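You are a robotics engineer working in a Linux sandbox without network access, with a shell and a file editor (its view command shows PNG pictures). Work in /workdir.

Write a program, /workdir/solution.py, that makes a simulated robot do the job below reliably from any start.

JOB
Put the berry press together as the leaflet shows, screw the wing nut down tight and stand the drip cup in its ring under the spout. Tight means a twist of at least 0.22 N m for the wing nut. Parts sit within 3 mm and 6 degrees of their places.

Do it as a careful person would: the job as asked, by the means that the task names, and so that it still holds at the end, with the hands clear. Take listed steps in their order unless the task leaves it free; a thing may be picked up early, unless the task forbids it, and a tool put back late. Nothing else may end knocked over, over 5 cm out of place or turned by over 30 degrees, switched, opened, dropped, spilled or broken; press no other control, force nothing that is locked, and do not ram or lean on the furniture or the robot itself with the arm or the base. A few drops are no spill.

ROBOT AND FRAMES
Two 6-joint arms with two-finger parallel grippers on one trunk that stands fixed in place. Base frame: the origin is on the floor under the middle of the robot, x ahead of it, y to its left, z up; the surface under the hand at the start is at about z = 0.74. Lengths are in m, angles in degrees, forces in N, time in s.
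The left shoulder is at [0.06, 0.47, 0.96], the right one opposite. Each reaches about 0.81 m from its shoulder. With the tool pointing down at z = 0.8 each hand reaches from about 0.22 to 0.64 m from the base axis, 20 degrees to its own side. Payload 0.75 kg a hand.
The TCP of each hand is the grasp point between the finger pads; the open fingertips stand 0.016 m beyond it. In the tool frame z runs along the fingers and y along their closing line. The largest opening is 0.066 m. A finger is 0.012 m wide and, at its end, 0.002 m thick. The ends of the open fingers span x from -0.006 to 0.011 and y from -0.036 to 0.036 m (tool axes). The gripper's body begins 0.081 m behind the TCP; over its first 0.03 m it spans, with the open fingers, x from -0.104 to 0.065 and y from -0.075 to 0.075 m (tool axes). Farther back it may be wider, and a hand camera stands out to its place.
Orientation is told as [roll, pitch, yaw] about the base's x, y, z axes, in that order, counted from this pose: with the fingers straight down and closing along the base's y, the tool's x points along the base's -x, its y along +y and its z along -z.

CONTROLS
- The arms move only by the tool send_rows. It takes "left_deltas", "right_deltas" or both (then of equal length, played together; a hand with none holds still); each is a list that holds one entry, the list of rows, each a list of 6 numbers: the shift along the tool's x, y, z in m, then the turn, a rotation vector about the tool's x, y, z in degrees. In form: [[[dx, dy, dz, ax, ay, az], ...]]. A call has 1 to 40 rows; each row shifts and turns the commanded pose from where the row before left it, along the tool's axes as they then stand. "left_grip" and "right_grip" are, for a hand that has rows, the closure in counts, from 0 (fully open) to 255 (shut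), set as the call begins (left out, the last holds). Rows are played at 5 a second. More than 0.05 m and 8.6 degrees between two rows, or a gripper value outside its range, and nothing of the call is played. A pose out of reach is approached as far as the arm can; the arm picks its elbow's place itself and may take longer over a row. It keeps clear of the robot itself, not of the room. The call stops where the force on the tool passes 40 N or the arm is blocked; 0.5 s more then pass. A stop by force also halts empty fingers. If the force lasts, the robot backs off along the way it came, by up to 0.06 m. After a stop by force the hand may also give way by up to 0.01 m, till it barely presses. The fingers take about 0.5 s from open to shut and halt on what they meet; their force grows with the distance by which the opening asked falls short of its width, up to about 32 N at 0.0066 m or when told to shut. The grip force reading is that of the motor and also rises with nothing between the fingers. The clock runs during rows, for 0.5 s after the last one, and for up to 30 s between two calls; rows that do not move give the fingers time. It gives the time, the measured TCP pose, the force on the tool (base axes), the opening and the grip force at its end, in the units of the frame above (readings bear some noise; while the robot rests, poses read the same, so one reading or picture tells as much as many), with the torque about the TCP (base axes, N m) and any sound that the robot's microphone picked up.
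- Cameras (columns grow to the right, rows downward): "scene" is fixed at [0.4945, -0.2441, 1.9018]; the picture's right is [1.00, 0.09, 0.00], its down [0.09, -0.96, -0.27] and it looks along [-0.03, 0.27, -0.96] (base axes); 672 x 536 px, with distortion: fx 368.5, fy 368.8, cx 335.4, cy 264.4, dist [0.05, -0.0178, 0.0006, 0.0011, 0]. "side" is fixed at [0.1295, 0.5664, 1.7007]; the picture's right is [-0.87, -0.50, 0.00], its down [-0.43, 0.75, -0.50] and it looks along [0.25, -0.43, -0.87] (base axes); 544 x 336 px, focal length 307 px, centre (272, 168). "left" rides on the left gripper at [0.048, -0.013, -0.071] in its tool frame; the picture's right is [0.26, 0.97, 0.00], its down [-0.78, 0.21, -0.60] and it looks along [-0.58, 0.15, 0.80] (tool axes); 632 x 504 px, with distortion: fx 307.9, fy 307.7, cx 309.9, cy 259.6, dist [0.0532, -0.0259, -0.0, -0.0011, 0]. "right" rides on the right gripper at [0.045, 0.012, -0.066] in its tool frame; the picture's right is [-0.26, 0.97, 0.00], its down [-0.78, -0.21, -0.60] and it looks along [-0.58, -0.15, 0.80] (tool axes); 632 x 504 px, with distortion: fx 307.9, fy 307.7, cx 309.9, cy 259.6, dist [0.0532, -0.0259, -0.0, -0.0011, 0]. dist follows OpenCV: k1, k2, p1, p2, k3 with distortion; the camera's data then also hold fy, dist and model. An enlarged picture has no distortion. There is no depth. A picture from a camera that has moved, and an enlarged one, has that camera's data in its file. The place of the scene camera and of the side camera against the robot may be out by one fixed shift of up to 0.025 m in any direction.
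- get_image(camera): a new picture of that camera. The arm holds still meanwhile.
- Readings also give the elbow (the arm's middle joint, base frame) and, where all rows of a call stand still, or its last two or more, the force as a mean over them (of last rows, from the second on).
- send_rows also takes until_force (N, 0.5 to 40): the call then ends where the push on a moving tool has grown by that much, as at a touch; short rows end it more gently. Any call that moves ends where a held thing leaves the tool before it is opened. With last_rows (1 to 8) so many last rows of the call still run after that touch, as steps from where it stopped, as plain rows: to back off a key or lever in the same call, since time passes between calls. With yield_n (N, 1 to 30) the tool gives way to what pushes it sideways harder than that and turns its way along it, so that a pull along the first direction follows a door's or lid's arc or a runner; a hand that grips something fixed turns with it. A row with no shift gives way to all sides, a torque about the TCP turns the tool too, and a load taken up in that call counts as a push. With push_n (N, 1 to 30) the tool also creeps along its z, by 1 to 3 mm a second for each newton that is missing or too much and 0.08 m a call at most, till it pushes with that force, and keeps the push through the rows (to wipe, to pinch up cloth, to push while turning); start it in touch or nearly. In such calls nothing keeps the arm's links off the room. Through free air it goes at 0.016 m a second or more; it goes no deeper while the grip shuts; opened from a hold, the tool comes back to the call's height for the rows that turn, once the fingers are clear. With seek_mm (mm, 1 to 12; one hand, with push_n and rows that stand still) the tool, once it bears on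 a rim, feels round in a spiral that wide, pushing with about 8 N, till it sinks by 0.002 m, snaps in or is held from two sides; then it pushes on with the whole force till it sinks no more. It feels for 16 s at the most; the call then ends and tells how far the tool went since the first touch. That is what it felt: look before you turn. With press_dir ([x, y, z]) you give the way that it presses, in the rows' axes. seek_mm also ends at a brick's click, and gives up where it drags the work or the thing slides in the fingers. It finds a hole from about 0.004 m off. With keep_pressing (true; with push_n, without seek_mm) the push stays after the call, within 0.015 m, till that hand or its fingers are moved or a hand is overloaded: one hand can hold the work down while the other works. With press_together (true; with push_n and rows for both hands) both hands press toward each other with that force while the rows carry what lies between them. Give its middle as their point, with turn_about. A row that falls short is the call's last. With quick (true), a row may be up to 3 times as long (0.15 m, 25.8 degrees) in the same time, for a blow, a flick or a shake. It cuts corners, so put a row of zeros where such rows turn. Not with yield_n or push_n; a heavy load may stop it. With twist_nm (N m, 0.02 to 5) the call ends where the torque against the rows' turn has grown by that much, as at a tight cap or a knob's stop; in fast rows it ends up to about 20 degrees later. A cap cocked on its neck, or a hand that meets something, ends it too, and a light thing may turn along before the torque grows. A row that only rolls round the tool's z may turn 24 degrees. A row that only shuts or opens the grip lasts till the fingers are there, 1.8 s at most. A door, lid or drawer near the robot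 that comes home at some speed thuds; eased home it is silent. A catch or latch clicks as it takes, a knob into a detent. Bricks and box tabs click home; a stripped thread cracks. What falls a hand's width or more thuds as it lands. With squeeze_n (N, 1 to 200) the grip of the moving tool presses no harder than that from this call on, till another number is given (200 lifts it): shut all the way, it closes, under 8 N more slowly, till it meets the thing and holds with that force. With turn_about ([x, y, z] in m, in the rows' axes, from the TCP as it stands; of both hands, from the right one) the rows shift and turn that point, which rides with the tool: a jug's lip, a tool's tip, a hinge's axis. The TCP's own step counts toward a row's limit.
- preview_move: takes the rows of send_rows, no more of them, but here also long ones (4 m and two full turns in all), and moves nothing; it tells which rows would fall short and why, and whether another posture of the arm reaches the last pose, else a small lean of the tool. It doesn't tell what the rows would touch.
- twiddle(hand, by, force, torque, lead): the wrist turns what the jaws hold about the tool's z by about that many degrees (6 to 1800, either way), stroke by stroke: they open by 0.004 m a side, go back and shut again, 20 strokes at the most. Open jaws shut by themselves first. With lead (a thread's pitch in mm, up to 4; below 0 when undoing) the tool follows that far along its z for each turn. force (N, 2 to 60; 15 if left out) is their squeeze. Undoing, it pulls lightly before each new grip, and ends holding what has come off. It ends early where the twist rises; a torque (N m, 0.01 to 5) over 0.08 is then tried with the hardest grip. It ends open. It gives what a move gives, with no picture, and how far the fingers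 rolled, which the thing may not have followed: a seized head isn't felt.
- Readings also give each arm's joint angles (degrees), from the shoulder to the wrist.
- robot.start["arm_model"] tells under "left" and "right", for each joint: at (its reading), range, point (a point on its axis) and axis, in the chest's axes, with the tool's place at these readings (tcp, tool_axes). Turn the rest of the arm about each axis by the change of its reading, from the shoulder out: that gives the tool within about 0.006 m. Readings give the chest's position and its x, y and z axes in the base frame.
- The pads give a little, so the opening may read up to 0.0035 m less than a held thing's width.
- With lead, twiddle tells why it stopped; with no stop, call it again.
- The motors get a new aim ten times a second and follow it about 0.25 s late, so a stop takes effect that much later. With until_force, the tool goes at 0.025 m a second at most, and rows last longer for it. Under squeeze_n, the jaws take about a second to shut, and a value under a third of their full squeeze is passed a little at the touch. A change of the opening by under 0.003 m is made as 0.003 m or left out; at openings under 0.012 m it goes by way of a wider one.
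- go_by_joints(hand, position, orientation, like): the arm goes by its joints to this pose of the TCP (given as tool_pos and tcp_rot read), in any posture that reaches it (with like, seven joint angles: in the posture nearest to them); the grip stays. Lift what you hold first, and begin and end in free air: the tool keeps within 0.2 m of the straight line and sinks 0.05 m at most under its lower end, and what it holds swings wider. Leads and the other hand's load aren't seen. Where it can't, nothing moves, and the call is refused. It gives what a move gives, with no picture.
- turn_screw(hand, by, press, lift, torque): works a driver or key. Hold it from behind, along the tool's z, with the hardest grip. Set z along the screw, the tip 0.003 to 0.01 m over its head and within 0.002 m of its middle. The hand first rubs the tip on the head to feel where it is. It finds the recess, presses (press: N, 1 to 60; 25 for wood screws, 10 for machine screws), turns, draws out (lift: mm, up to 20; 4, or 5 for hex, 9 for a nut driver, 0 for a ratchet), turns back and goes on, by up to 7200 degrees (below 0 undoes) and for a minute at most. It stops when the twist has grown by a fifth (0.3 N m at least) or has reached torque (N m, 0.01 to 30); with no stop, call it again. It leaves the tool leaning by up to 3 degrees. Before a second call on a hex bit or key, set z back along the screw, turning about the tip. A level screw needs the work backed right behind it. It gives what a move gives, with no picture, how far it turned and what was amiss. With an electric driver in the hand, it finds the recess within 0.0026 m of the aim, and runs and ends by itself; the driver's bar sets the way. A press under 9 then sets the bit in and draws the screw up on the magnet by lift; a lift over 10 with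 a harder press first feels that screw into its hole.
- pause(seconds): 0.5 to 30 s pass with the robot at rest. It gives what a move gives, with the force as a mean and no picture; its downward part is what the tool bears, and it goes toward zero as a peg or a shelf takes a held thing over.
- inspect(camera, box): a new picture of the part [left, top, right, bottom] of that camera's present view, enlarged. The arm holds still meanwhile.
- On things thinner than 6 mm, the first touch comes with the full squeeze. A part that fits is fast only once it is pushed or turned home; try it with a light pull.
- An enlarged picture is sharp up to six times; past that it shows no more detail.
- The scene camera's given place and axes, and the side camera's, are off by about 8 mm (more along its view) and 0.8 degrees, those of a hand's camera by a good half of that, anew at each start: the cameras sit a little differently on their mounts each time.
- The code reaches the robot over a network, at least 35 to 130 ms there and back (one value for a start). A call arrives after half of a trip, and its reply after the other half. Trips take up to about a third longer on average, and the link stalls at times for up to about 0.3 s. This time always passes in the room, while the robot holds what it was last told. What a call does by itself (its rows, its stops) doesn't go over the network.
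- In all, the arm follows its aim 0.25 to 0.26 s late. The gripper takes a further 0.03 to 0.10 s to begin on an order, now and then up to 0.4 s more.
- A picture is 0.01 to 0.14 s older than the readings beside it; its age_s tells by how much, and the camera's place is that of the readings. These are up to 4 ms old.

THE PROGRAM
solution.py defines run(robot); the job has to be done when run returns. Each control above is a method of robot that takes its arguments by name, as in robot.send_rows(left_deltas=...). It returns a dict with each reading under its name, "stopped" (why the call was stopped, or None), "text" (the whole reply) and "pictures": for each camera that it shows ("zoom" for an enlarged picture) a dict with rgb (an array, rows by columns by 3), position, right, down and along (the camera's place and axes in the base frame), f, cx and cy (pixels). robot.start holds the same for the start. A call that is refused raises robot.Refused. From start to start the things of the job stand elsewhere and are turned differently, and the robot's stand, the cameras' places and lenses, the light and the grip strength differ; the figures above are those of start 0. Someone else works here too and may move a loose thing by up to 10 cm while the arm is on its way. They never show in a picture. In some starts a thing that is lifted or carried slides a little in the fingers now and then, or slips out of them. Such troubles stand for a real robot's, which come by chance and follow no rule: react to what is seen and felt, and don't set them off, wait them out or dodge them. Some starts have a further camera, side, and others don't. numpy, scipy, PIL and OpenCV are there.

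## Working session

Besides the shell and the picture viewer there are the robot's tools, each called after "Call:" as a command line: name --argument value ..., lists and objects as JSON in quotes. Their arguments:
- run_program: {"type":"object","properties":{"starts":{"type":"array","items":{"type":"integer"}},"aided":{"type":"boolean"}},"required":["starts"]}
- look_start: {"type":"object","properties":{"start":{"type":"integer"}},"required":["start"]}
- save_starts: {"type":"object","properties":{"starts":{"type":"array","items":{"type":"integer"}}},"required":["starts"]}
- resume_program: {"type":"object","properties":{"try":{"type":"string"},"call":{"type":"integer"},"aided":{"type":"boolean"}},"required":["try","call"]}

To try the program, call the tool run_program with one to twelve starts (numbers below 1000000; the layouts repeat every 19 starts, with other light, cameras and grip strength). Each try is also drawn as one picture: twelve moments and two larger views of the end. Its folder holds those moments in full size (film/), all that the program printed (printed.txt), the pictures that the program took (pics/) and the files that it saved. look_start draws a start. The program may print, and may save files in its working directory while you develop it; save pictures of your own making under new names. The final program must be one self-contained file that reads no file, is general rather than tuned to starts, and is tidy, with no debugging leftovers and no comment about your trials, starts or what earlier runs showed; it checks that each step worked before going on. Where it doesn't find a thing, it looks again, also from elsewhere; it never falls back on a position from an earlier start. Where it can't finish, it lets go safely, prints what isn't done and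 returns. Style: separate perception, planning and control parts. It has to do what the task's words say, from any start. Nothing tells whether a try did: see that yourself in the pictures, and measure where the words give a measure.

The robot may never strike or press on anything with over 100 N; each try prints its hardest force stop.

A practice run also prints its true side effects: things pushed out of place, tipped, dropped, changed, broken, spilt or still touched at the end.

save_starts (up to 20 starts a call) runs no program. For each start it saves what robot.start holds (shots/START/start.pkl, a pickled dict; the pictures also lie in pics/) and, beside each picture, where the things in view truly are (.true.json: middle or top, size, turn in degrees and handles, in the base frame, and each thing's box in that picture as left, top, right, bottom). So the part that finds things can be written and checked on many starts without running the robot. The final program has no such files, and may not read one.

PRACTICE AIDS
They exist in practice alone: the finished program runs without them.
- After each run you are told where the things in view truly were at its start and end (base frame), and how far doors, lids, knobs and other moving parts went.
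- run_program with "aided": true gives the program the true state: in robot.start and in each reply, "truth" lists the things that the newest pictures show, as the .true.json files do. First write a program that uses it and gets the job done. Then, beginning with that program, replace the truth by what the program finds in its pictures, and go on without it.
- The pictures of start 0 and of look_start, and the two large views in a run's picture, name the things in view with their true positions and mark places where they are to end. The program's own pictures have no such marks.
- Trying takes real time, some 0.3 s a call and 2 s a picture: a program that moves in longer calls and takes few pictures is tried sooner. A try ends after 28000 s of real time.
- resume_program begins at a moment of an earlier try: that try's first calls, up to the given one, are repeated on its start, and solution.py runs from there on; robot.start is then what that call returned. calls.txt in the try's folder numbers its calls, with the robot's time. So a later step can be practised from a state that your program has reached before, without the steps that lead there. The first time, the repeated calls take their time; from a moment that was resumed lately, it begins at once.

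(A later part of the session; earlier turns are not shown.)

```bash
cd /workdir; wc -l src/*; cat src/00_head.py src/10_geometry.py src/15_kinematics.py
```

```text
    34 src/00_head.py
   263 src/10_geometry.py
    72 src/15_kinematics.py
   135 src/20_models.py
   353 src/30_vision.py
    28 src/32_mosaic.py
    46 src/35_calibration.py
    84 src/36_world.py
   120 src/37_detect.py
   156 src/38_eyes.py
    49 src/40_goals.py
   373 src/42_planner.py
   169 src/50_arm.py
   219 src/60_job.py
  2101 total
"""Assembles the berry press with two arms.

The program has four parts: geometry and part models, perception (model fitting in the
pictures), planning (grasps, reach, clearance, regrasps) and control (arm motion and the
steps of the leaflet). Lengths are in metres, angles in radians unless a name says degrees.
"""
import copy
import functools
import itertools
import math

import cv2
import numpy as np
from numpy.lib.stride_tricks import sliding_window_view
from scipy.linalg import block_diag
from scipy.optimize import linprog
from scipy.spatial import ConvexHull
from scipy.spatial.transform import Rotation

cv2.setNumThreads(1)

MM = 0.001
DEG = math.pi / 180
X, Y, Z = np.eye(3)
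TABLE_Z = 0.74
HANDS = ("left", "right")


class Trouble(Exception):
    """A step did not work out; the caller looks again and retries or gives up."""


class Lost(Trouble):
    """A part is not where it was thought to be."""
# ======================================================================================
# Geometry
# ======================================================================================

def unit(v):
    v = np.asarray(v, float)
    return v / (np.linalg.norm(v, axis=-1, keepdims=True) + 1e-12)


def turn(vector):
    """Rotation matrix of a rotation vector."""
    return cv2.Rodrigues(np.asarray(vector, float))[0]


def turn_vector(R):
    return Rotation.from_matrix(R).as_rotvec()


def turn_between(a, b):
    """The least rotation that takes direction a to direction b."""
    a, b = unit(a), unit(b)
    axis = np.cross(a, b)
    if np.linalg.norm(axis) < 1e-9:
        axis = np.cross(a, X if abs(a[0]) < 0.9 else Y)
    return turn(unit(axis) * angle_between(a, b))


def angle_between(a, b):
    return math.acos(np.clip(unit(a) @ unit(b), -1, 1))


def wrap(angle, period=2 * math.pi):
    return (angle + period / 2) % period - period / 2


def frame(position=(0, 0, 0), R=None):
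    T = np.eye(4)
    T[:3, 3] = position
    if R is not None:
        T[:3, :3] = R
    return T


def upright(position, yaw=0.0):
    return frame(position, turn(Z * yaw))


def heading(T):
    return math.atan2(T[1, 0], T[0, 0])


def inverse(T):
    return frame(-T[:3, :3].T @ T[:3, 3], T[:3, :3].T)


def apply(T, points):
    return np.asarray(points) @ T[:3, :3].T + T[:3, 3]


def shifted(T, vector):
    return frame(T[:3, 3] + vector, T[:3, :3])


def moved(T, step):
    """T shifted by step[:3] and turned about its own origin by step[3:] (outer axes)."""
    return frame(T[:3, 3] + step[:3], turn(step[3:]) @ T[:3, :3])


def step_between(A, B):
    """The step that moves A onto B."""
    return np.r_[B[:3, 3] - A[:3, 3], turn_vector(B[:3, :3] @ A[:3, :3].T)]


def turned_about(T, point, vector):
    R = turn(vector)
    return frame(point + R @ (T[:3, 3] - point), R @ T[:3, :3])


def spread(shift, tilt, axes=None):
    """Covariance of a step with these standard deviations along and about the given axes."""
    sigma = np.r_[np.broadcast_to(shift, 3), np.broadcast_to(tilt, 3)]
    A = np.kron(np.eye(2), np.eye(3) if axes is None else axes)
    return A @ np.diag(sigma ** 2) @ A.T


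def lever(offset):
    """Matrix that takes a body's step about one point to its step about a point offset from it."""
    A = np.eye(6)
    A[:3, 3:] = np.cross(np.eye(3), offset).T
    return A


def spread_about(T, point, cov):
    """Covariance of a step of T, given that of a step of the same body about another point."""
    A = lever(T[:3, 3] - point)
    return A @ cov @ A.T


def between(A, B, stride=5 * MM):
    """Poses on the straight way from A to B, without A."""
    step = step_between(A, B)
    count = max(1, math.ceil(np.linalg.norm(step[:3]) / stride), math.ceil(np.linalg.norm(step[3:]) * 0.12 / stride))
    return [moved(A, step * (k + 1) / count) for k in range(count)]


class Block:
    """A convex solid, given by its corners."""

    def __init__(self, corners):
        self.corners = np.asarray(corners, float)
        planes = ConvexHull(self.corners).equations
        planes = planes[np.unique(planes.round(5) + 0.0, axis=0, return_index=True)[1]]
        self.normals, self.offsets = planes[:, :3], planes[:, 3]
        self.middle = (self.corners.min(0) + self.corners.max(0)) / 2
        self.radius = np.linalg.norm(self.corners - self.middle, axis=1).max()

    def distance(self, points):
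        return (points @ self.normals.T + self.offsets).max(-1)

    def blocks_view(self, points, eye):
        """Which of the segments from the points to the eye pass through the solid."""
        start = points @ self.normals.T + self.offsets
        rate = self.normals @ eye + self.offsets - start
        t = -start / np.where(np.abs(rate) < 1e-12, 1e-12, rate)
        enter = np.where(rate < 0, t, 0).max(1)
        leave = np.where(rate >= 0, t, 1).min(1)
        return np.maximum(enter, 0) < np.minimum(leave, 1)

    def edges(self, spacing):
        """Rows of point, tangent and the normals of the two faces that meet there."""
        on = np.abs(self.corners @ self.normals.T + self.offsets) < 1e-6
        rows = []
        for i, j in itertools.combinations(range(len(self.normals)), 2):
            ends = self.corners[on[:, i] & on[:, j]]
            if len(ends) < 2:
                continue
            along = unit(np.cross(self.normals[i], self.normals[j]))
            a, b = ends[np.argmin(ends @ along)], ends[np.argmax(ends @ along)]
            count = int(np.linalg.norm(b - a) / spacing + 0.41)
            rows += [np.r_[a + (b - a) * (k + 0.5) / count, along, self.normals[i], self.normals[j]]
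                     for k in range(count)]
        return np.reshape(rows, (-1, 12))

    def outline(self, eye, spacing):
        return np.zeros((0, 12))


class Tube:
    """An upright cylinder, hollow if inner > 0."""

    def __init__(self, inner, outer, low, high, x=0.0, y=0.0):
        self.inner, self.outer, self.low, self.high = inner, outer, low, high
        self.middle = np.array([x, y, (low + high) / 2])
        self.radius = math.hypot(outer, (high - low) / 2)
        angles = np.arange(16) * math.pi / 8
        self.corners = np.array([[x + outer * math.cos(a), y + outer * math.sin(a), z]
                                 for z in (low, high) for a in angles])

    def distance(self, points):
        r = np.hypot(points[..., 0] - self.middle[0], points[..., 1] - self.middle[1])
        side = np.maximum(r - self.outer, self.inner - r) if self.inner else r - self.outer
        end = np.abs(points[..., 2] - self.middle[2]) - (self.high - self.low) / 2
        return np.where((side > 0) & (end > 0), np.hypot(side, end), np.maximum(side, end))

    def blocks_view(self, points, eye):
        ray = eye - points
        rise = np.where(np.abs(ray[:, 2]) < 1e-12, 1e-12, ray[:, 2])
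        t0, t1 = (self.low - points[:, 2]) / rise, (self.high - points[:, 2]) / rise
        enter, leave = np.maximum(np.minimum(t0, t1), 0), np.minimum(np.maximum(t0, t1), 1)
        start, flat = points[:, :2] - self.middle[:2], ray[:, :2]
        nearest = np.clip(-(start * flat).sum(1) / ((flat ** 2).sum(1) + 1e-18), enter, leave)
        r_enter, r_leave, r_least = (np.linalg.norm(start + flat * t[:, None], axis=1)
                                     for t in (enter, leave, nearest))
        return (enter < leave) & (r_least < self.outer) & (np.maximum(r_enter, r_leave) > self.inner)

    def edges(self, spacing):
        rows = []
        for radius, outward in ((self.outer, 1), (self.inner, -1)):
            count = int(2 * math.pi * radius / spacing + 0.41)
            angles = (np.arange(count) + 0.5) * 2 * math.pi / max(count, 1)
            radial = np.c_[np.cos(angles), np.sin(angles), np.zeros(count)]
            for z, up in ((self.high, 1), (self.low, -1)):
                rows.append(np.c_[radial * radius + [*self.middle[:2], z], np.cross(Z, radial),
                                  np.tile(Z * up, (count, 1)), radial * outward])
        return np.vstack(rows)

    def outline(self, eye, spacing):
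        """The two straight lines along which the wall turns away from the eye."""
        to_eye = eye[:2] - self.middle[:2]
        count = int((self.high - self.low) / spacing + 0.41)
        if np.linalg.norm(to_eye) < 1.05 * self.outer or not count:
            return np.zeros((0, 12))
        rows = []
        for side in (-1, 1):
            a = math.atan2(to_eye[1], to_eye[0]) + side * math.acos(self.outer / np.linalg.norm(to_eye))
            radial, front, back = ([math.cos(b), math.sin(b), 0] for b in (a, a - side * 0.6, a + side * 0.6))
            line = np.tile(np.r_[self.middle + np.multiply(radial, self.outer), Z, front, back], (count, 1))
            line[:, 2] = self.low + (np.arange(count) + 0.5) / count * (self.high - self.low)
            rows.append(line)
        return np.vstack(rows)


def box(xs, ys, zs, yaw=0.0):
    """A block between the given bounds (in mm), turned about z."""
    return Block(np.array(list(itertools.product(xs, ys, zs))) * MM @ turn(Z * yaw).T)


def tube(inner, outer, low, high, x=0.0, y=0.0):
    """A tube with its sizes in mm."""
    return Tube(inner * MM, outer * MM, low * MM, high * MM, x * MM, y * MM)


class Shape:
    """A rigid body made of coloured blocks and tubes, with sample points along its edges.

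    groups maps a colour class to its solids; those under None only hide things.
    keep, a function of points in mm, picks the edge points that are worth fitting.
    """

    def __init__(self, groups, spacing=3 * MM, keep=None):
        self.groups, self.spacing, self.keep = groups, spacing, keep
        self.colours = [name for name in groups if name]
        self.solids = [solid for group in groups.values() for solid in group]
        self.corners = np.vstack([solid.corners for solid in self.solids])
        self.middle = (self.corners.min(0) + self.corners.max(0)) / 2
        self.radius = np.linalg.norm(self.corners - self.middle, axis=1).max()
        self.fixed_edges = self._exposed(lambda solid: solid.edges(spacing))

    def _exposed(self, sample):
        """Sampled edge points that no other solid covers, each with its colour's index."""
        found = [(sample(solid), k) for k, name in enumerate(self.colours) for solid in self.groups[name]]
        rows = np.vstack([np.zeros((0, 13))] + [np.c_[part, np.full(len(part), k)] for part, k in found])
        if self.keep is not None:
            rows = rows[self.keep(rows[:, :3] / MM)]
        if not len(rows):
            return rows
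        faces = rows[:, 6:9], rows[:, 9:12]
        probes = [rows[:, :3] + 0.4 * MM * a - 0.1 * MM * unit(b - a * (a * b).sum(1)[:, None])
                  for a, b in (faces, faces[::-1])]
        return rows[self.distance(np.array(probes)).min(0) > 0]

    def distance(self, points):
        return np.min([solid.distance(points) for solid in self.solids], axis=0)

    def edges(self, eye):
        return np.vstack([self.fixed_edges, self._exposed(lambda solid: solid.outline(eye, self.spacing))])

    def blocks_view(self, points, eye):
        hidden = np.zeros(len(points), bool)
        ray = eye - points
        length = (ray ** 2).sum(1)
        for solid in (self.solids if passes_near(points, ray, length, self).any() else ()):
            near = ~hidden & passes_near(points, ray, length, solid)
            if near.any():
                hidden[near] = solid.blocks_view(points[near], eye)
        return hidden


def passes_near(points, ray, length, body):
    """Which segments cross the sphere round a solid or shape."""
    offset = body.middle - points
    t = np.clip((offset * ray).sum(1) / length, 0, 1)
    return ((offset - ray * t[:, None]) ** 2).sum(1) < body.radius ** 2
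TOOL_DOWN = np.diag([-1.0, 1.0, -1.0])
JOINT_READINGS = [0, 1, 3, 4, 5, 6]


def tool_frame(position, degrees):
    return frame(position, Rotation.from_euler("xyz", degrees, degrees=True).as_matrix() @ TOOL_DOWN)


class Kinematics:
    """Closed-form kinematics of one arm, measured from the robot's arm model.

    All joint angles are counted so that both arms have the same formulas.
    """

    def __init__(self, model, chest):
        points, axes = np.array(model["point"]), np.array(model["axis"])
        side = np.sign(axes[0, 2])
        self.signs = np.array([side, 1, 1, side, 1, side])
        self.shoulder = points[1] + np.round(chest, 3)
        upper, lower = points[3] - points[1], points[5] - points[3]
        self.upper, self.lower = np.linalg.norm(upper), np.linalg.norm(lower)
        self.hand = np.linalg.norm(np.array(model["tcp"]) - points[5])
        self.bend = self.joints(model["at"])[2] - angle_between(upper, lower)
        limits = np.sort(np.array(model["range"])[JOINT_READINGS] * self.signs[:, None], axis=1) * DEG
        self.low, self.high = limits[:, 0].copy(), limits[:, 1].copy()
        self.low[2], self.low[4] = self.bend + 8 * DEG, 8 * DEG

    def joints(self, reading):
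        return np.array(reading, float)[JOINT_READINGS] * self.signs * DEG

    def chain(self, q):
        """Tool pose, with a point on each joint's axis and the axes."""
        R = turn(Z * q[0])
        elbow = self.shoulder + R @ [math.sin(q[1] + self.bend), 0, math.cos(q[1] + self.bend)] * self.upper
        forearm = R @ turn(Y * (q[1] + q[2]))
        wrist = elbow + forearm[:, 2] * self.lower
        rolled = forearm @ turn(Z * q[3])
        tool = rolled @ turn(Y * q[4]) @ turn(Z * q[5])
        points = np.array([self.shoulder, self.shoulder, elbow, wrist, wrist, wrist])
        axes = np.array([Z, R[:, 1], R[:, 1], forearm[:, 2], rolled[:, 1], tool[:, 2]])
        return frame(wrist + tool[:, 2] * self.hand, tool), points, axes

    def forward(self, q):
        return self.chain(q)[0]

    def jacobian(self, q):
        T, points, axes = self.chain(q)
        return np.c_[np.cross(axes, T[:3, 3] - points), axes].T

    def solve(self, T):
        """Joint angles (elbow up) for one pose or a stack; nan where the wrist is out of reach."""
        offset = T[..., :3, 3] - T[..., :3, 2] * self.hand - self.shoulder
        swing = np.arctan2(offset[..., 1], offset[..., 0])
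        out, span = np.hypot(offset[..., 0], offset[..., 1]), np.linalg.norm(offset, axis=-1)
        cosine = (span ** 2 - self.upper ** 2 - self.lower ** 2) / (2 * self.upper * self.lower)
        fold = np.arccos(np.where(np.abs(cosine) <= 1, cosine, np.nan))
        lean = np.arctan2(out, offset[..., 2]) - np.arctan2(self.lower * np.sin(fold),
                                                             self.upper + self.lower * np.cos(fold))
        cs, ss, cp, sp = np.cos(swing), np.sin(swing), np.cos(lean + fold), np.sin(lean + fold)
        forearm = np.stack([np.stack([cs * cp, ss * cp, -sp], -1), np.stack([-ss, cs, 0 * cs], -1),
                            np.stack([cs * sp, ss * sp, cp], -1)], -2)
        W = forearm @ T[..., :3, :3]
        return np.stack([swing, lean - self.bend, fold + self.bend, np.arctan2(W[..., 1, 2], W[..., 0, 2]),
                         np.arccos(np.clip(W[..., 2, 2], -1, 1)), np.arctan2(W[..., 2, 1], -W[..., 2, 0])], -1)

    def outreach(self, q):
        """How far the wrist is ahead of the axis of the first joint."""
        return self.upper * np.sin(q[..., 1] + self.bend) + self.lower * np.sin(q[..., 1] + q[..., 2])

    def margin(self, q):
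        """Least distance of any joint from its limit; -1 for a pose out of reach."""
        return np.nan_to_num(np.minimum(q - self.low, self.high - q).min(-1), nan=-1.0)
```

```bash
cd /workdir; cat src/20_models.py src/36_world.py src/40_goals.py
```

```text
# ======================================================================================
# Models of the press, its parts and the gripper (sizes in mm, as the cameras see them)
# ======================================================================================

# The press frame lies on the table under the spindle, with x toward the spout.
POCKET_RADIUS, POCKET_TOP, DISH_FLOOR = 55 * MM, 88.3 * MM, 74 * MM
SPINDLE_TOP, RING_X, BOARD_TOP = 206.4 * MM, 132.8 * MM, 18 * MM
SHOULDER = 60 * MM  # the height on a stave at which the hoop rests


def press_shape():
    red = [tube(85.5, 89.6, 79.3, 93)] + [box((88, 111.3), ys, (72.1, 85.8)) for ys in ((11.2, 13.8), (-13.8, -11.2))]
    for k in range(8):
        red += [box(xs, ys, (73, 88.3), k * math.pi / 4)
                for xs, ys in (((44.65, 47.75), (-19.3, 19.3)), ((62.25, 65.35), (-19.3, 19.3)),
                               ((47.75, 62.25), (16.2, 19.3)), ((47.75, 62.25), (-19.3, -16.2)))]
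    steel = [tube(0, 7.9, 119, 204), tube(0, 6.5, 202, 206.4), tube(28.1, 31.6, 17.8, 22.8, 132.8)]
    hidden = [tube(0, 85.5, 70, 74), tube(0, 8, 74, 120), box((80, 111), (-11, 11), (71, 73))]

    def keep(p):
        at_spout = (p[:, 0] > 80) & (p[:, 0] < 91) & (np.abs(p[:, 1]) < 16)
        return ~at_spout & (np.abs(p[:, 2] - 119) > 1) & (np.abs(p[:, 2] - 204) > 0.1)

    return Shape({"red": red, "steel": steel, "wood": [box((-95.9, 178.8), (-104, 104), (0, 17.8))], None: hidden},
                 4 * MM, keep)


PRESS = press_shape()
PRESS_BULK = Shape({None: [box((-96, 179), (-104, 104), (0, 18)), tube(0, 66, 18, 70), tube(0, 89, 68, 74),
                           tube(85, 90, 70, 93), tube(44.5, 68, 70, 88), box((85, 112), (-14, 14), (70, 86)),
                           tube(0, 8, 70, 206), tube(28, 31.6, 18, 23, 132.8)]})
RACK = Shape({"tray": [box((-127.5, 127.5), (-160.7, 160.7), (0, 8))]
              + [box((-75.3, 75.3), (y - 4, y + 4), (8, 18)) for y in (43.7, 113.5)]
              + [box((x - 20.6, x + 20.6), (y - 11.8, y + 11.8), (8, 20))
                 for x in (-93.4, -31.1, 31.1, 93.4) for y in (-55.7, -125.9)]}, 6 * MM)
TRAY = Shape({"tray": [box((-124.7, 124.7), (-160.9, 160.9), (0, 8))], None: [tube(0, 13, 8, 16, 87, 5)]}, 6 * MM)
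LEAFLET = Shape({"paper": [Block(np.array([(x, y + back, z) for x in (-210, 210) for y, z in ((0, 1), (150, 261))
                                           for back in (0, 4)]) * MM)],
                 None: [box((-210, 210), (4, 190), (0, 3))]}, 8 * MM, lambda p: p[:, 2] < 130)


def stave_shape():
    def block(*levels):
        return Block(np.array([(x * a, y * b, z) for a, b, z in levels for x in (-1, 1) for y in (-1, 1)]) * MM)
    return Shape({"wood": [block((6, 15, 0), (7, 16, 1.1), (7, 16, 60)),
                           block((3.05, 16, 59), (3.05, 16, 75), (1.05, 14, 78))]}, 2 * MM)


def barred(colour, ring, xs, half_width, zs):
    """A ring with two opposite bars along x."""
    bars = [box(np.multiply(xs, side), (-half_width, half_width), zs) for side in (-1, 1)]
    return Shape({colour: [ring] + bars}, 2.5 * MM)


class Kind:
    """A sort of part. Its frame lies in the middle of its foot, with z up as it is built in.

    pinches lists where the finger pads may take it: (point in mm, closing direction in
    degrees or None for any, width in mm, extra cost). fold is its symmetry about z, 0 if round.
    """

    def __init__(self, name, count, fold, shape, pinches, leans=()):
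        self.name, self.count, self.fold, self.shape, self.pinches = name, count, fold, shape, pinches
        self.turns = np.array([upright((0, 0, 0), yaw * DEG) for yaw in range(0, 360, 180 if fold else 15)])
        self.postures = [[turn(Z * yaw * DEG) for yaw in (range(0, 180, 12) if fold else [0])]]
        self.postures += [[turn(Z * yaw * DEG) @ turn(lean * DEG) for yaw in range(0, 360, 12)] for lean in leans]
        self.height = shape.corners[:, 2].max()
        self.radius = np.hypot(*shape.corners[:, :2].T).max()
        self.colour = shape.colours[0]
        self.points = np.vstack([shape.corners] + [solid.edges(9 * MM)[:, :3] for solid in shape.solids])


SIEVE = Kind("sieve disc", 1, 0, Shape({"steel": [tube(0, 42, 2.9, 3), tube(8.4, 13, 2.95, 22)]}, 2.5 * MM),
             [((0, 0, 15), None, 26, 0)])
STAVE = Kind("stave", 8, 2, stave_shape(),
             [((0, 0, 52), 0, 14, 0), ((0, 0, 36), 0, 14, 0.3), ((0, 0, 72), 0, 6, 0.6), ((0, 0, 12), 0, 14, 1.5),
              ((0, 0, 50), 90, 32, 1.0), ((0, 0, 32), 90, 32, 1.3), ((0, 0, 12), 90, 32, 1.8), ((0, 0, 68), 90, 32, 2.0)],
             leans=(90 * Y, 70 * Y, 50 * Y, 90 * X, 68 * X))
HOOP = Kind("hoop", 1, 2, barred("steel", tube(60.8, 64.5, 0, 13.6), (63, 87.7), 5.8, (1, 12.8)),
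            [((x, 0, 8), 90, 12, 0) for x in (77, -77)]
            + [(turn(Z * yaw * DEG) @ (62.6, 0, 8), yaw, 3.7, 2.0) for yaw in (45, 90, 135, 225, 270, 315)])
LUGS = Shape({"steel": HOOP.shape.solids[1:]}, 2.5 * MM, lambda p: np.abs(p[:, 0]) > 66)
PLATE = Kind("press plate", 1, 0, Shape({"wood": [tube(0, 44, 0, 14), tube(8.5, 17, 13, 60)]}, 2.5 * MM),
             [((0, 0, 50), None, 34, 0)])
SPACER = Kind("spacer block", 2, 0, Shape({"brown": [tube(9, 25, 0, 11)]}, 2 * MM), [((0, 0, 8.5), None, 50, 0)])
WASHER = Kind("thrust washer", 1, 0, Shape({"brass": [tube(8.8, 18, 0, 8)]}, 2 * MM), [((0, 0, 7), None, 36, 0)])
NUT = Kind("wing nut", 1, 2, barred("black", tube(8.4, 16, 0, 24), (14, 45), 5.1, (7.7, 22.5)),
           [((0, 0, 15), 90 + askew, 32, (askew / 50) ** 2) for askew in (0, 15, -15, 30, -30, 42, -42)]
           + [((x, 0, 15), 90, 10.2, 1.0) for x in (33, -33)])
CUP = Kind("drip cup", 1, 0, Shape({"pale": [tube(23.8, 27, 1.8, 33.5), tube(0, 25, 0, 3)]}, 2.5 * MM),
           [((0, 0, 24), None, 54, 0)])
KINDS = (SIEVE, STAVE, HOOP, PLATE, SPACER, WASHER, NUT, CUP)

# The gripper, in the tool frame. PAD is the middle of the patch that holds a part.
PAD = np.array([3.5, 0, 9]) * MM
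FULL_OPENING, FOREARM_RADIUS = 66 * MM, 38 * MM
BULGES = np.array([(53, 0, -82), (-104, 0, -116), (0, 66, -88), (0, -66, -88)]) * MM


def finger_blocks(opening, side):
    """The wedge at the end of a finger and the thick part behind it."""
    def block(*levels):
        return Block(np.array([(x, side * (opening / MM / 2 + y), z) for xs, ys, z in levels
                               for x in xs for y in ys]) * MM)
    knee = ((-19.9, 18.9), (5.1, 24.5), -36)
    return block(((-1.2, 8.5), (0, 1.7), 16), knee), block(knee, ((-27, 29), (6, 26.5), -44), ((-27, 29), (7, 26.5), -74))


@functools.lru_cache(maxsize=64)
def fingers(opening_mm):
    """Both fingers at an opening, for finding them in a picture and for what they hide."""
    wedges, stems = zip(*(finger_blocks(opening_mm * MM, side) for side in (-1, 1)))
    return Shape({"black": list(wedges), None: list(stems)}, 1.5 * MM, lambda p: p[:, 2] > -22)


@functools.lru_cache(maxsize=256)
def hand_balls(opening_mm):
    """Balls that stand for the whole hand in clearance checks: middles and radii."""
    def lattice(xs, ys, zs, radius):
        return [(*point, radius) for point in itertools.product(xs, ys, zs)]

    balls = []
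    for z in (16, 12, 7, 1, -6, -14, -23, -33, -44, -56, -68):
        x0, x1, y0, y1 = (np.interp(-z, (-16, 36, 46, 74), values) for values in
                          ((-1.2, -19.9, -27, -27), (8.5, 18.9, 28, 28), (0, 5.1, 6, 7), (1.7, 24.5, 26, 26)))
        radius = (16 - z) * 0.05
        ys = np.linspace(y0 + radius / 2, y1 - radius / 2, 2 if z > -10 else 3) + opening_mm / 2
        balls += lattice(np.linspace(x0 + radius / 2, x1 - radius / 2, 3 if z > -10 else 5), [*ys, *-ys], [z], radius)
    balls += lattice((-11, 11), np.linspace(-66, 66, 10), (-88,), 18)
    balls += lattice((-22, 22), (-12, 12), (-100, -122), 20)
    balls += lattice((34, 53), (-12, 12), (-82,), 17)
    balls += lattice((-58, -78, -98), (-12, 12), (-122,), 26)
    balls += lattice((0,), (0,), (-150, -175, -200), 42)
    balls = np.array(balls) * MM
    return balls[:, :3], balls[:, 3]
class Item:
    """A thing on the table: a fixture, or a part if it has a kind.

    A placed part is built in. A fresh one has been measured from close by.
    """

    def __init__(self, shape, T, kind=None):
        self.shape, self.T, self.kind = shape, T, kind
        self.placed = False
        self.fresh = False

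    @property
    def middle(self):
        return apply(self.T, self.shape.middle)

    def distance(self, points):
        return self.shape.distance(apply(inverse(self.T), points))


class World:
    """What is known of the things on the table."""

    def __init__(self, calibration):
        self.calibration = calibration
        self.fixtures, self.parts, self.extent = [], [], np.zeros((0, 2))
        self.press_item = Item(PRESS_BULK, calibration.press)

    @property
    def press(self):
        return self.calibration.press

    def items(self, without=()):
        self.press_item.T = self.press
        return [item for item in [self.press_item] + self.fixtures + self.parts if item not in without]

    def sights(self, without=()):
        """Shapes and poses of what may hide something."""
        return [(item.shape, item.T) for item in self.items(without)]

    def note_extent(self):
        """Whatever lies between things that stand on the table is table too."""
        feet = [apply(item.T, item.shape.solids[0].corners) for item in self.items() if not item.placed]
        points = np.vstack([self.extent] + [foot[foot[:, 2] < TABLE_Z + 12 * MM, :2] for foot in feet])
        self.extent = points[ConvexHull(points).vertices]

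    def on_table(self, points):
        sides = ConvexHull(self.extent).equations
        return (points[:, :2] @ sides[:, :2].T + sides[:, 2]).max(1) < -10 * MM

    def ground(self, points, slabs_only=False):
        """Height of the table, or of a low fixture on it, under each point."""
        levels = TABLE_Z + np.arange(0.5, 22) * MM
        probes = np.repeat(np.array(points, float)[..., None, :], len(levels), axis=-2)
        probes[..., 2] = levels
        inside = np.any([solid.distance(apply(inverse(item.T), probes)) < 0 for item in self.items(self.parts)
                         for solid in item.shape.solids[:1 if slabs_only else None]], axis=0)
        return TABLE_Z + (inside * np.arange(1, len(levels) + 1)).max(-1) * MM

    def rest(self, kind, T, eye):
        """The pose moved along the line of sight onto the ground, and tipped as the ground demands."""
        for _ in range(2):
            points, middle = apply(T, kind.points), apply(T, kind.shape.middle)
            if kind is STAVE or kind is WASHER:
                lowest = points[points[:, 2] < points[:, 2].min() + 3 * MM]
                gaps = lowest[:, 2] - np.percentile(self.ground(lowest, kind is STAVE), 65 if kind is STAVE else 95)
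            else:
                gaps, arms = points[:, 2] - self.ground(points), np.c_[np.ones(len(points)), (points - middle)[:, :2]]
                plane = linprog([1, 0, 0], -arms, gaps, bounds=[(None, None), (-0.4, 0.4), (-0.4, 0.4)]).x
                T, gaps = turned_about(T, middle, [plane[2], -plane[1], 0]), gaps + arms[:, 1:] @ plane[1:]
            T = shifted(T, (middle - eye) / (eye[2] - middle[2]) * gaps.min())
        return T

    def misfit(self, kind, T):
        """How far a part that rests on the table or a slab seems to float over it, by errors of measuring."""
        points = apply(T, kind.points)
        lowest = points[points[:, 2] < points[:, 2].min() + 3 * MM]
        gap = lowest[:, 2].min() - np.percentile(self.ground(lowest, slabs_only=True), 65)
        return gap if abs(gap) < 5 * MM else 0.0

    def props_up(self, kind, T):
        """Whether anything stands near enough to the raised part of a leaning body to bear it."""
        points = apply(T, kind.points)
        points = points[points[:, 2] > points[:, 2].min() + 7 * MM]
        return any(item.distance(points).min() < 6 * MM for item in self.items())
# ======================================================================================
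# Planning: where the parts go
# ======================================================================================

class Goal:
    """A place for a part: its seat, and the height over the seat at which it first meets a rim.

    approach leads from free air to just over that rim, in mm along the seat's x and above the rim.
    A part with a sweep is turned clockwise by that angle once it is there. Free spots have no name.
    """

    def __init__(self, name, kind, seat, entry=0.0, approach=((0, 22), (0, 19), (0, 11)), sweep=0.0):
        self.name, self.kind, self.seat, self.entry, self.sweep = name, kind, seat, entry, sweep
        self.approach = [out * MM * seat[:3, 0] + (entry + up * MM) * Z for out, up in approach]
        self.turns = WASHER.turns if sweep else kind.turns
        self.in_press, self.part = name is not None, None

    def way(self):
        """The displacements from its seat that the part goes through."""
        shifts = [self.approach[0] + 8 * MM * Z, *self.approach, Z * self.entry / 2]
        return [frame(shift) for shift in shifts] + [self.swept(share) for share in (0.5, 1) if self.sweep]

    def swept(self, share):
        return turned_about(np.eye(4), self.seat[:3, 3], -Z * self.sweep * share)


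def free_spot(kind, seat):
    return Goal(None, kind, seat, approach=((0, 42), (0, 22), (0, 14)))


def leaflet_goals(press):
    """The steps of the leaflet, in order. The goals within one step may be met in any order."""
    def on_spindle(name, kind, height, **options):
        return Goal(name, kind, press @ upright((0, 0, height)), SPINDLE_TOP - height, **options)

    pockets = [press @ upright((0, 0, 0), k * math.pi / 4) @ upright((POCKET_RADIUS, 0, DISH_FLOOR)) for k in range(8)]
    hub = DISH_FLOOR + SIEVE.height
    stack = hub + PLATE.height + SPACER.height * np.arange(3)
    return [[on_spindle("sieve disc", SIEVE, DISH_FLOOR)],
            [Goal(f"stave {k + 1}", STAVE, seat, POCKET_TOP - DISH_FLOOR, ((10, 22), (0, 19), (0, 11)))
             for k, seat in enumerate(pockets)],
            [Goal("hoop", HOOP, press @ upright((0, 0, DISH_FLOOR + SHOULDER)), STAVE.height - SHOULDER,
                  ((0, 69), (0, 19), (0, 11)))],
            [on_spindle("press plate", PLATE, hub)],
            [on_spindle("lower spacer block", SPACER, stack[0])],
            [on_spindle("upper spacer block", SPACER, stack[1])],
            [on_spindle("thrust washer", WASHER, stack[2])],
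            [on_spindle("wing nut", NUT, SPINDLE_TOP, sweep=90 * DEG)],
            [Goal("drip cup", CUP, press @ upright((RING_X, 0, BOARD_TOP)), 5 * MM, ((22, 25), (22, 7), (0, 7)))]]
```

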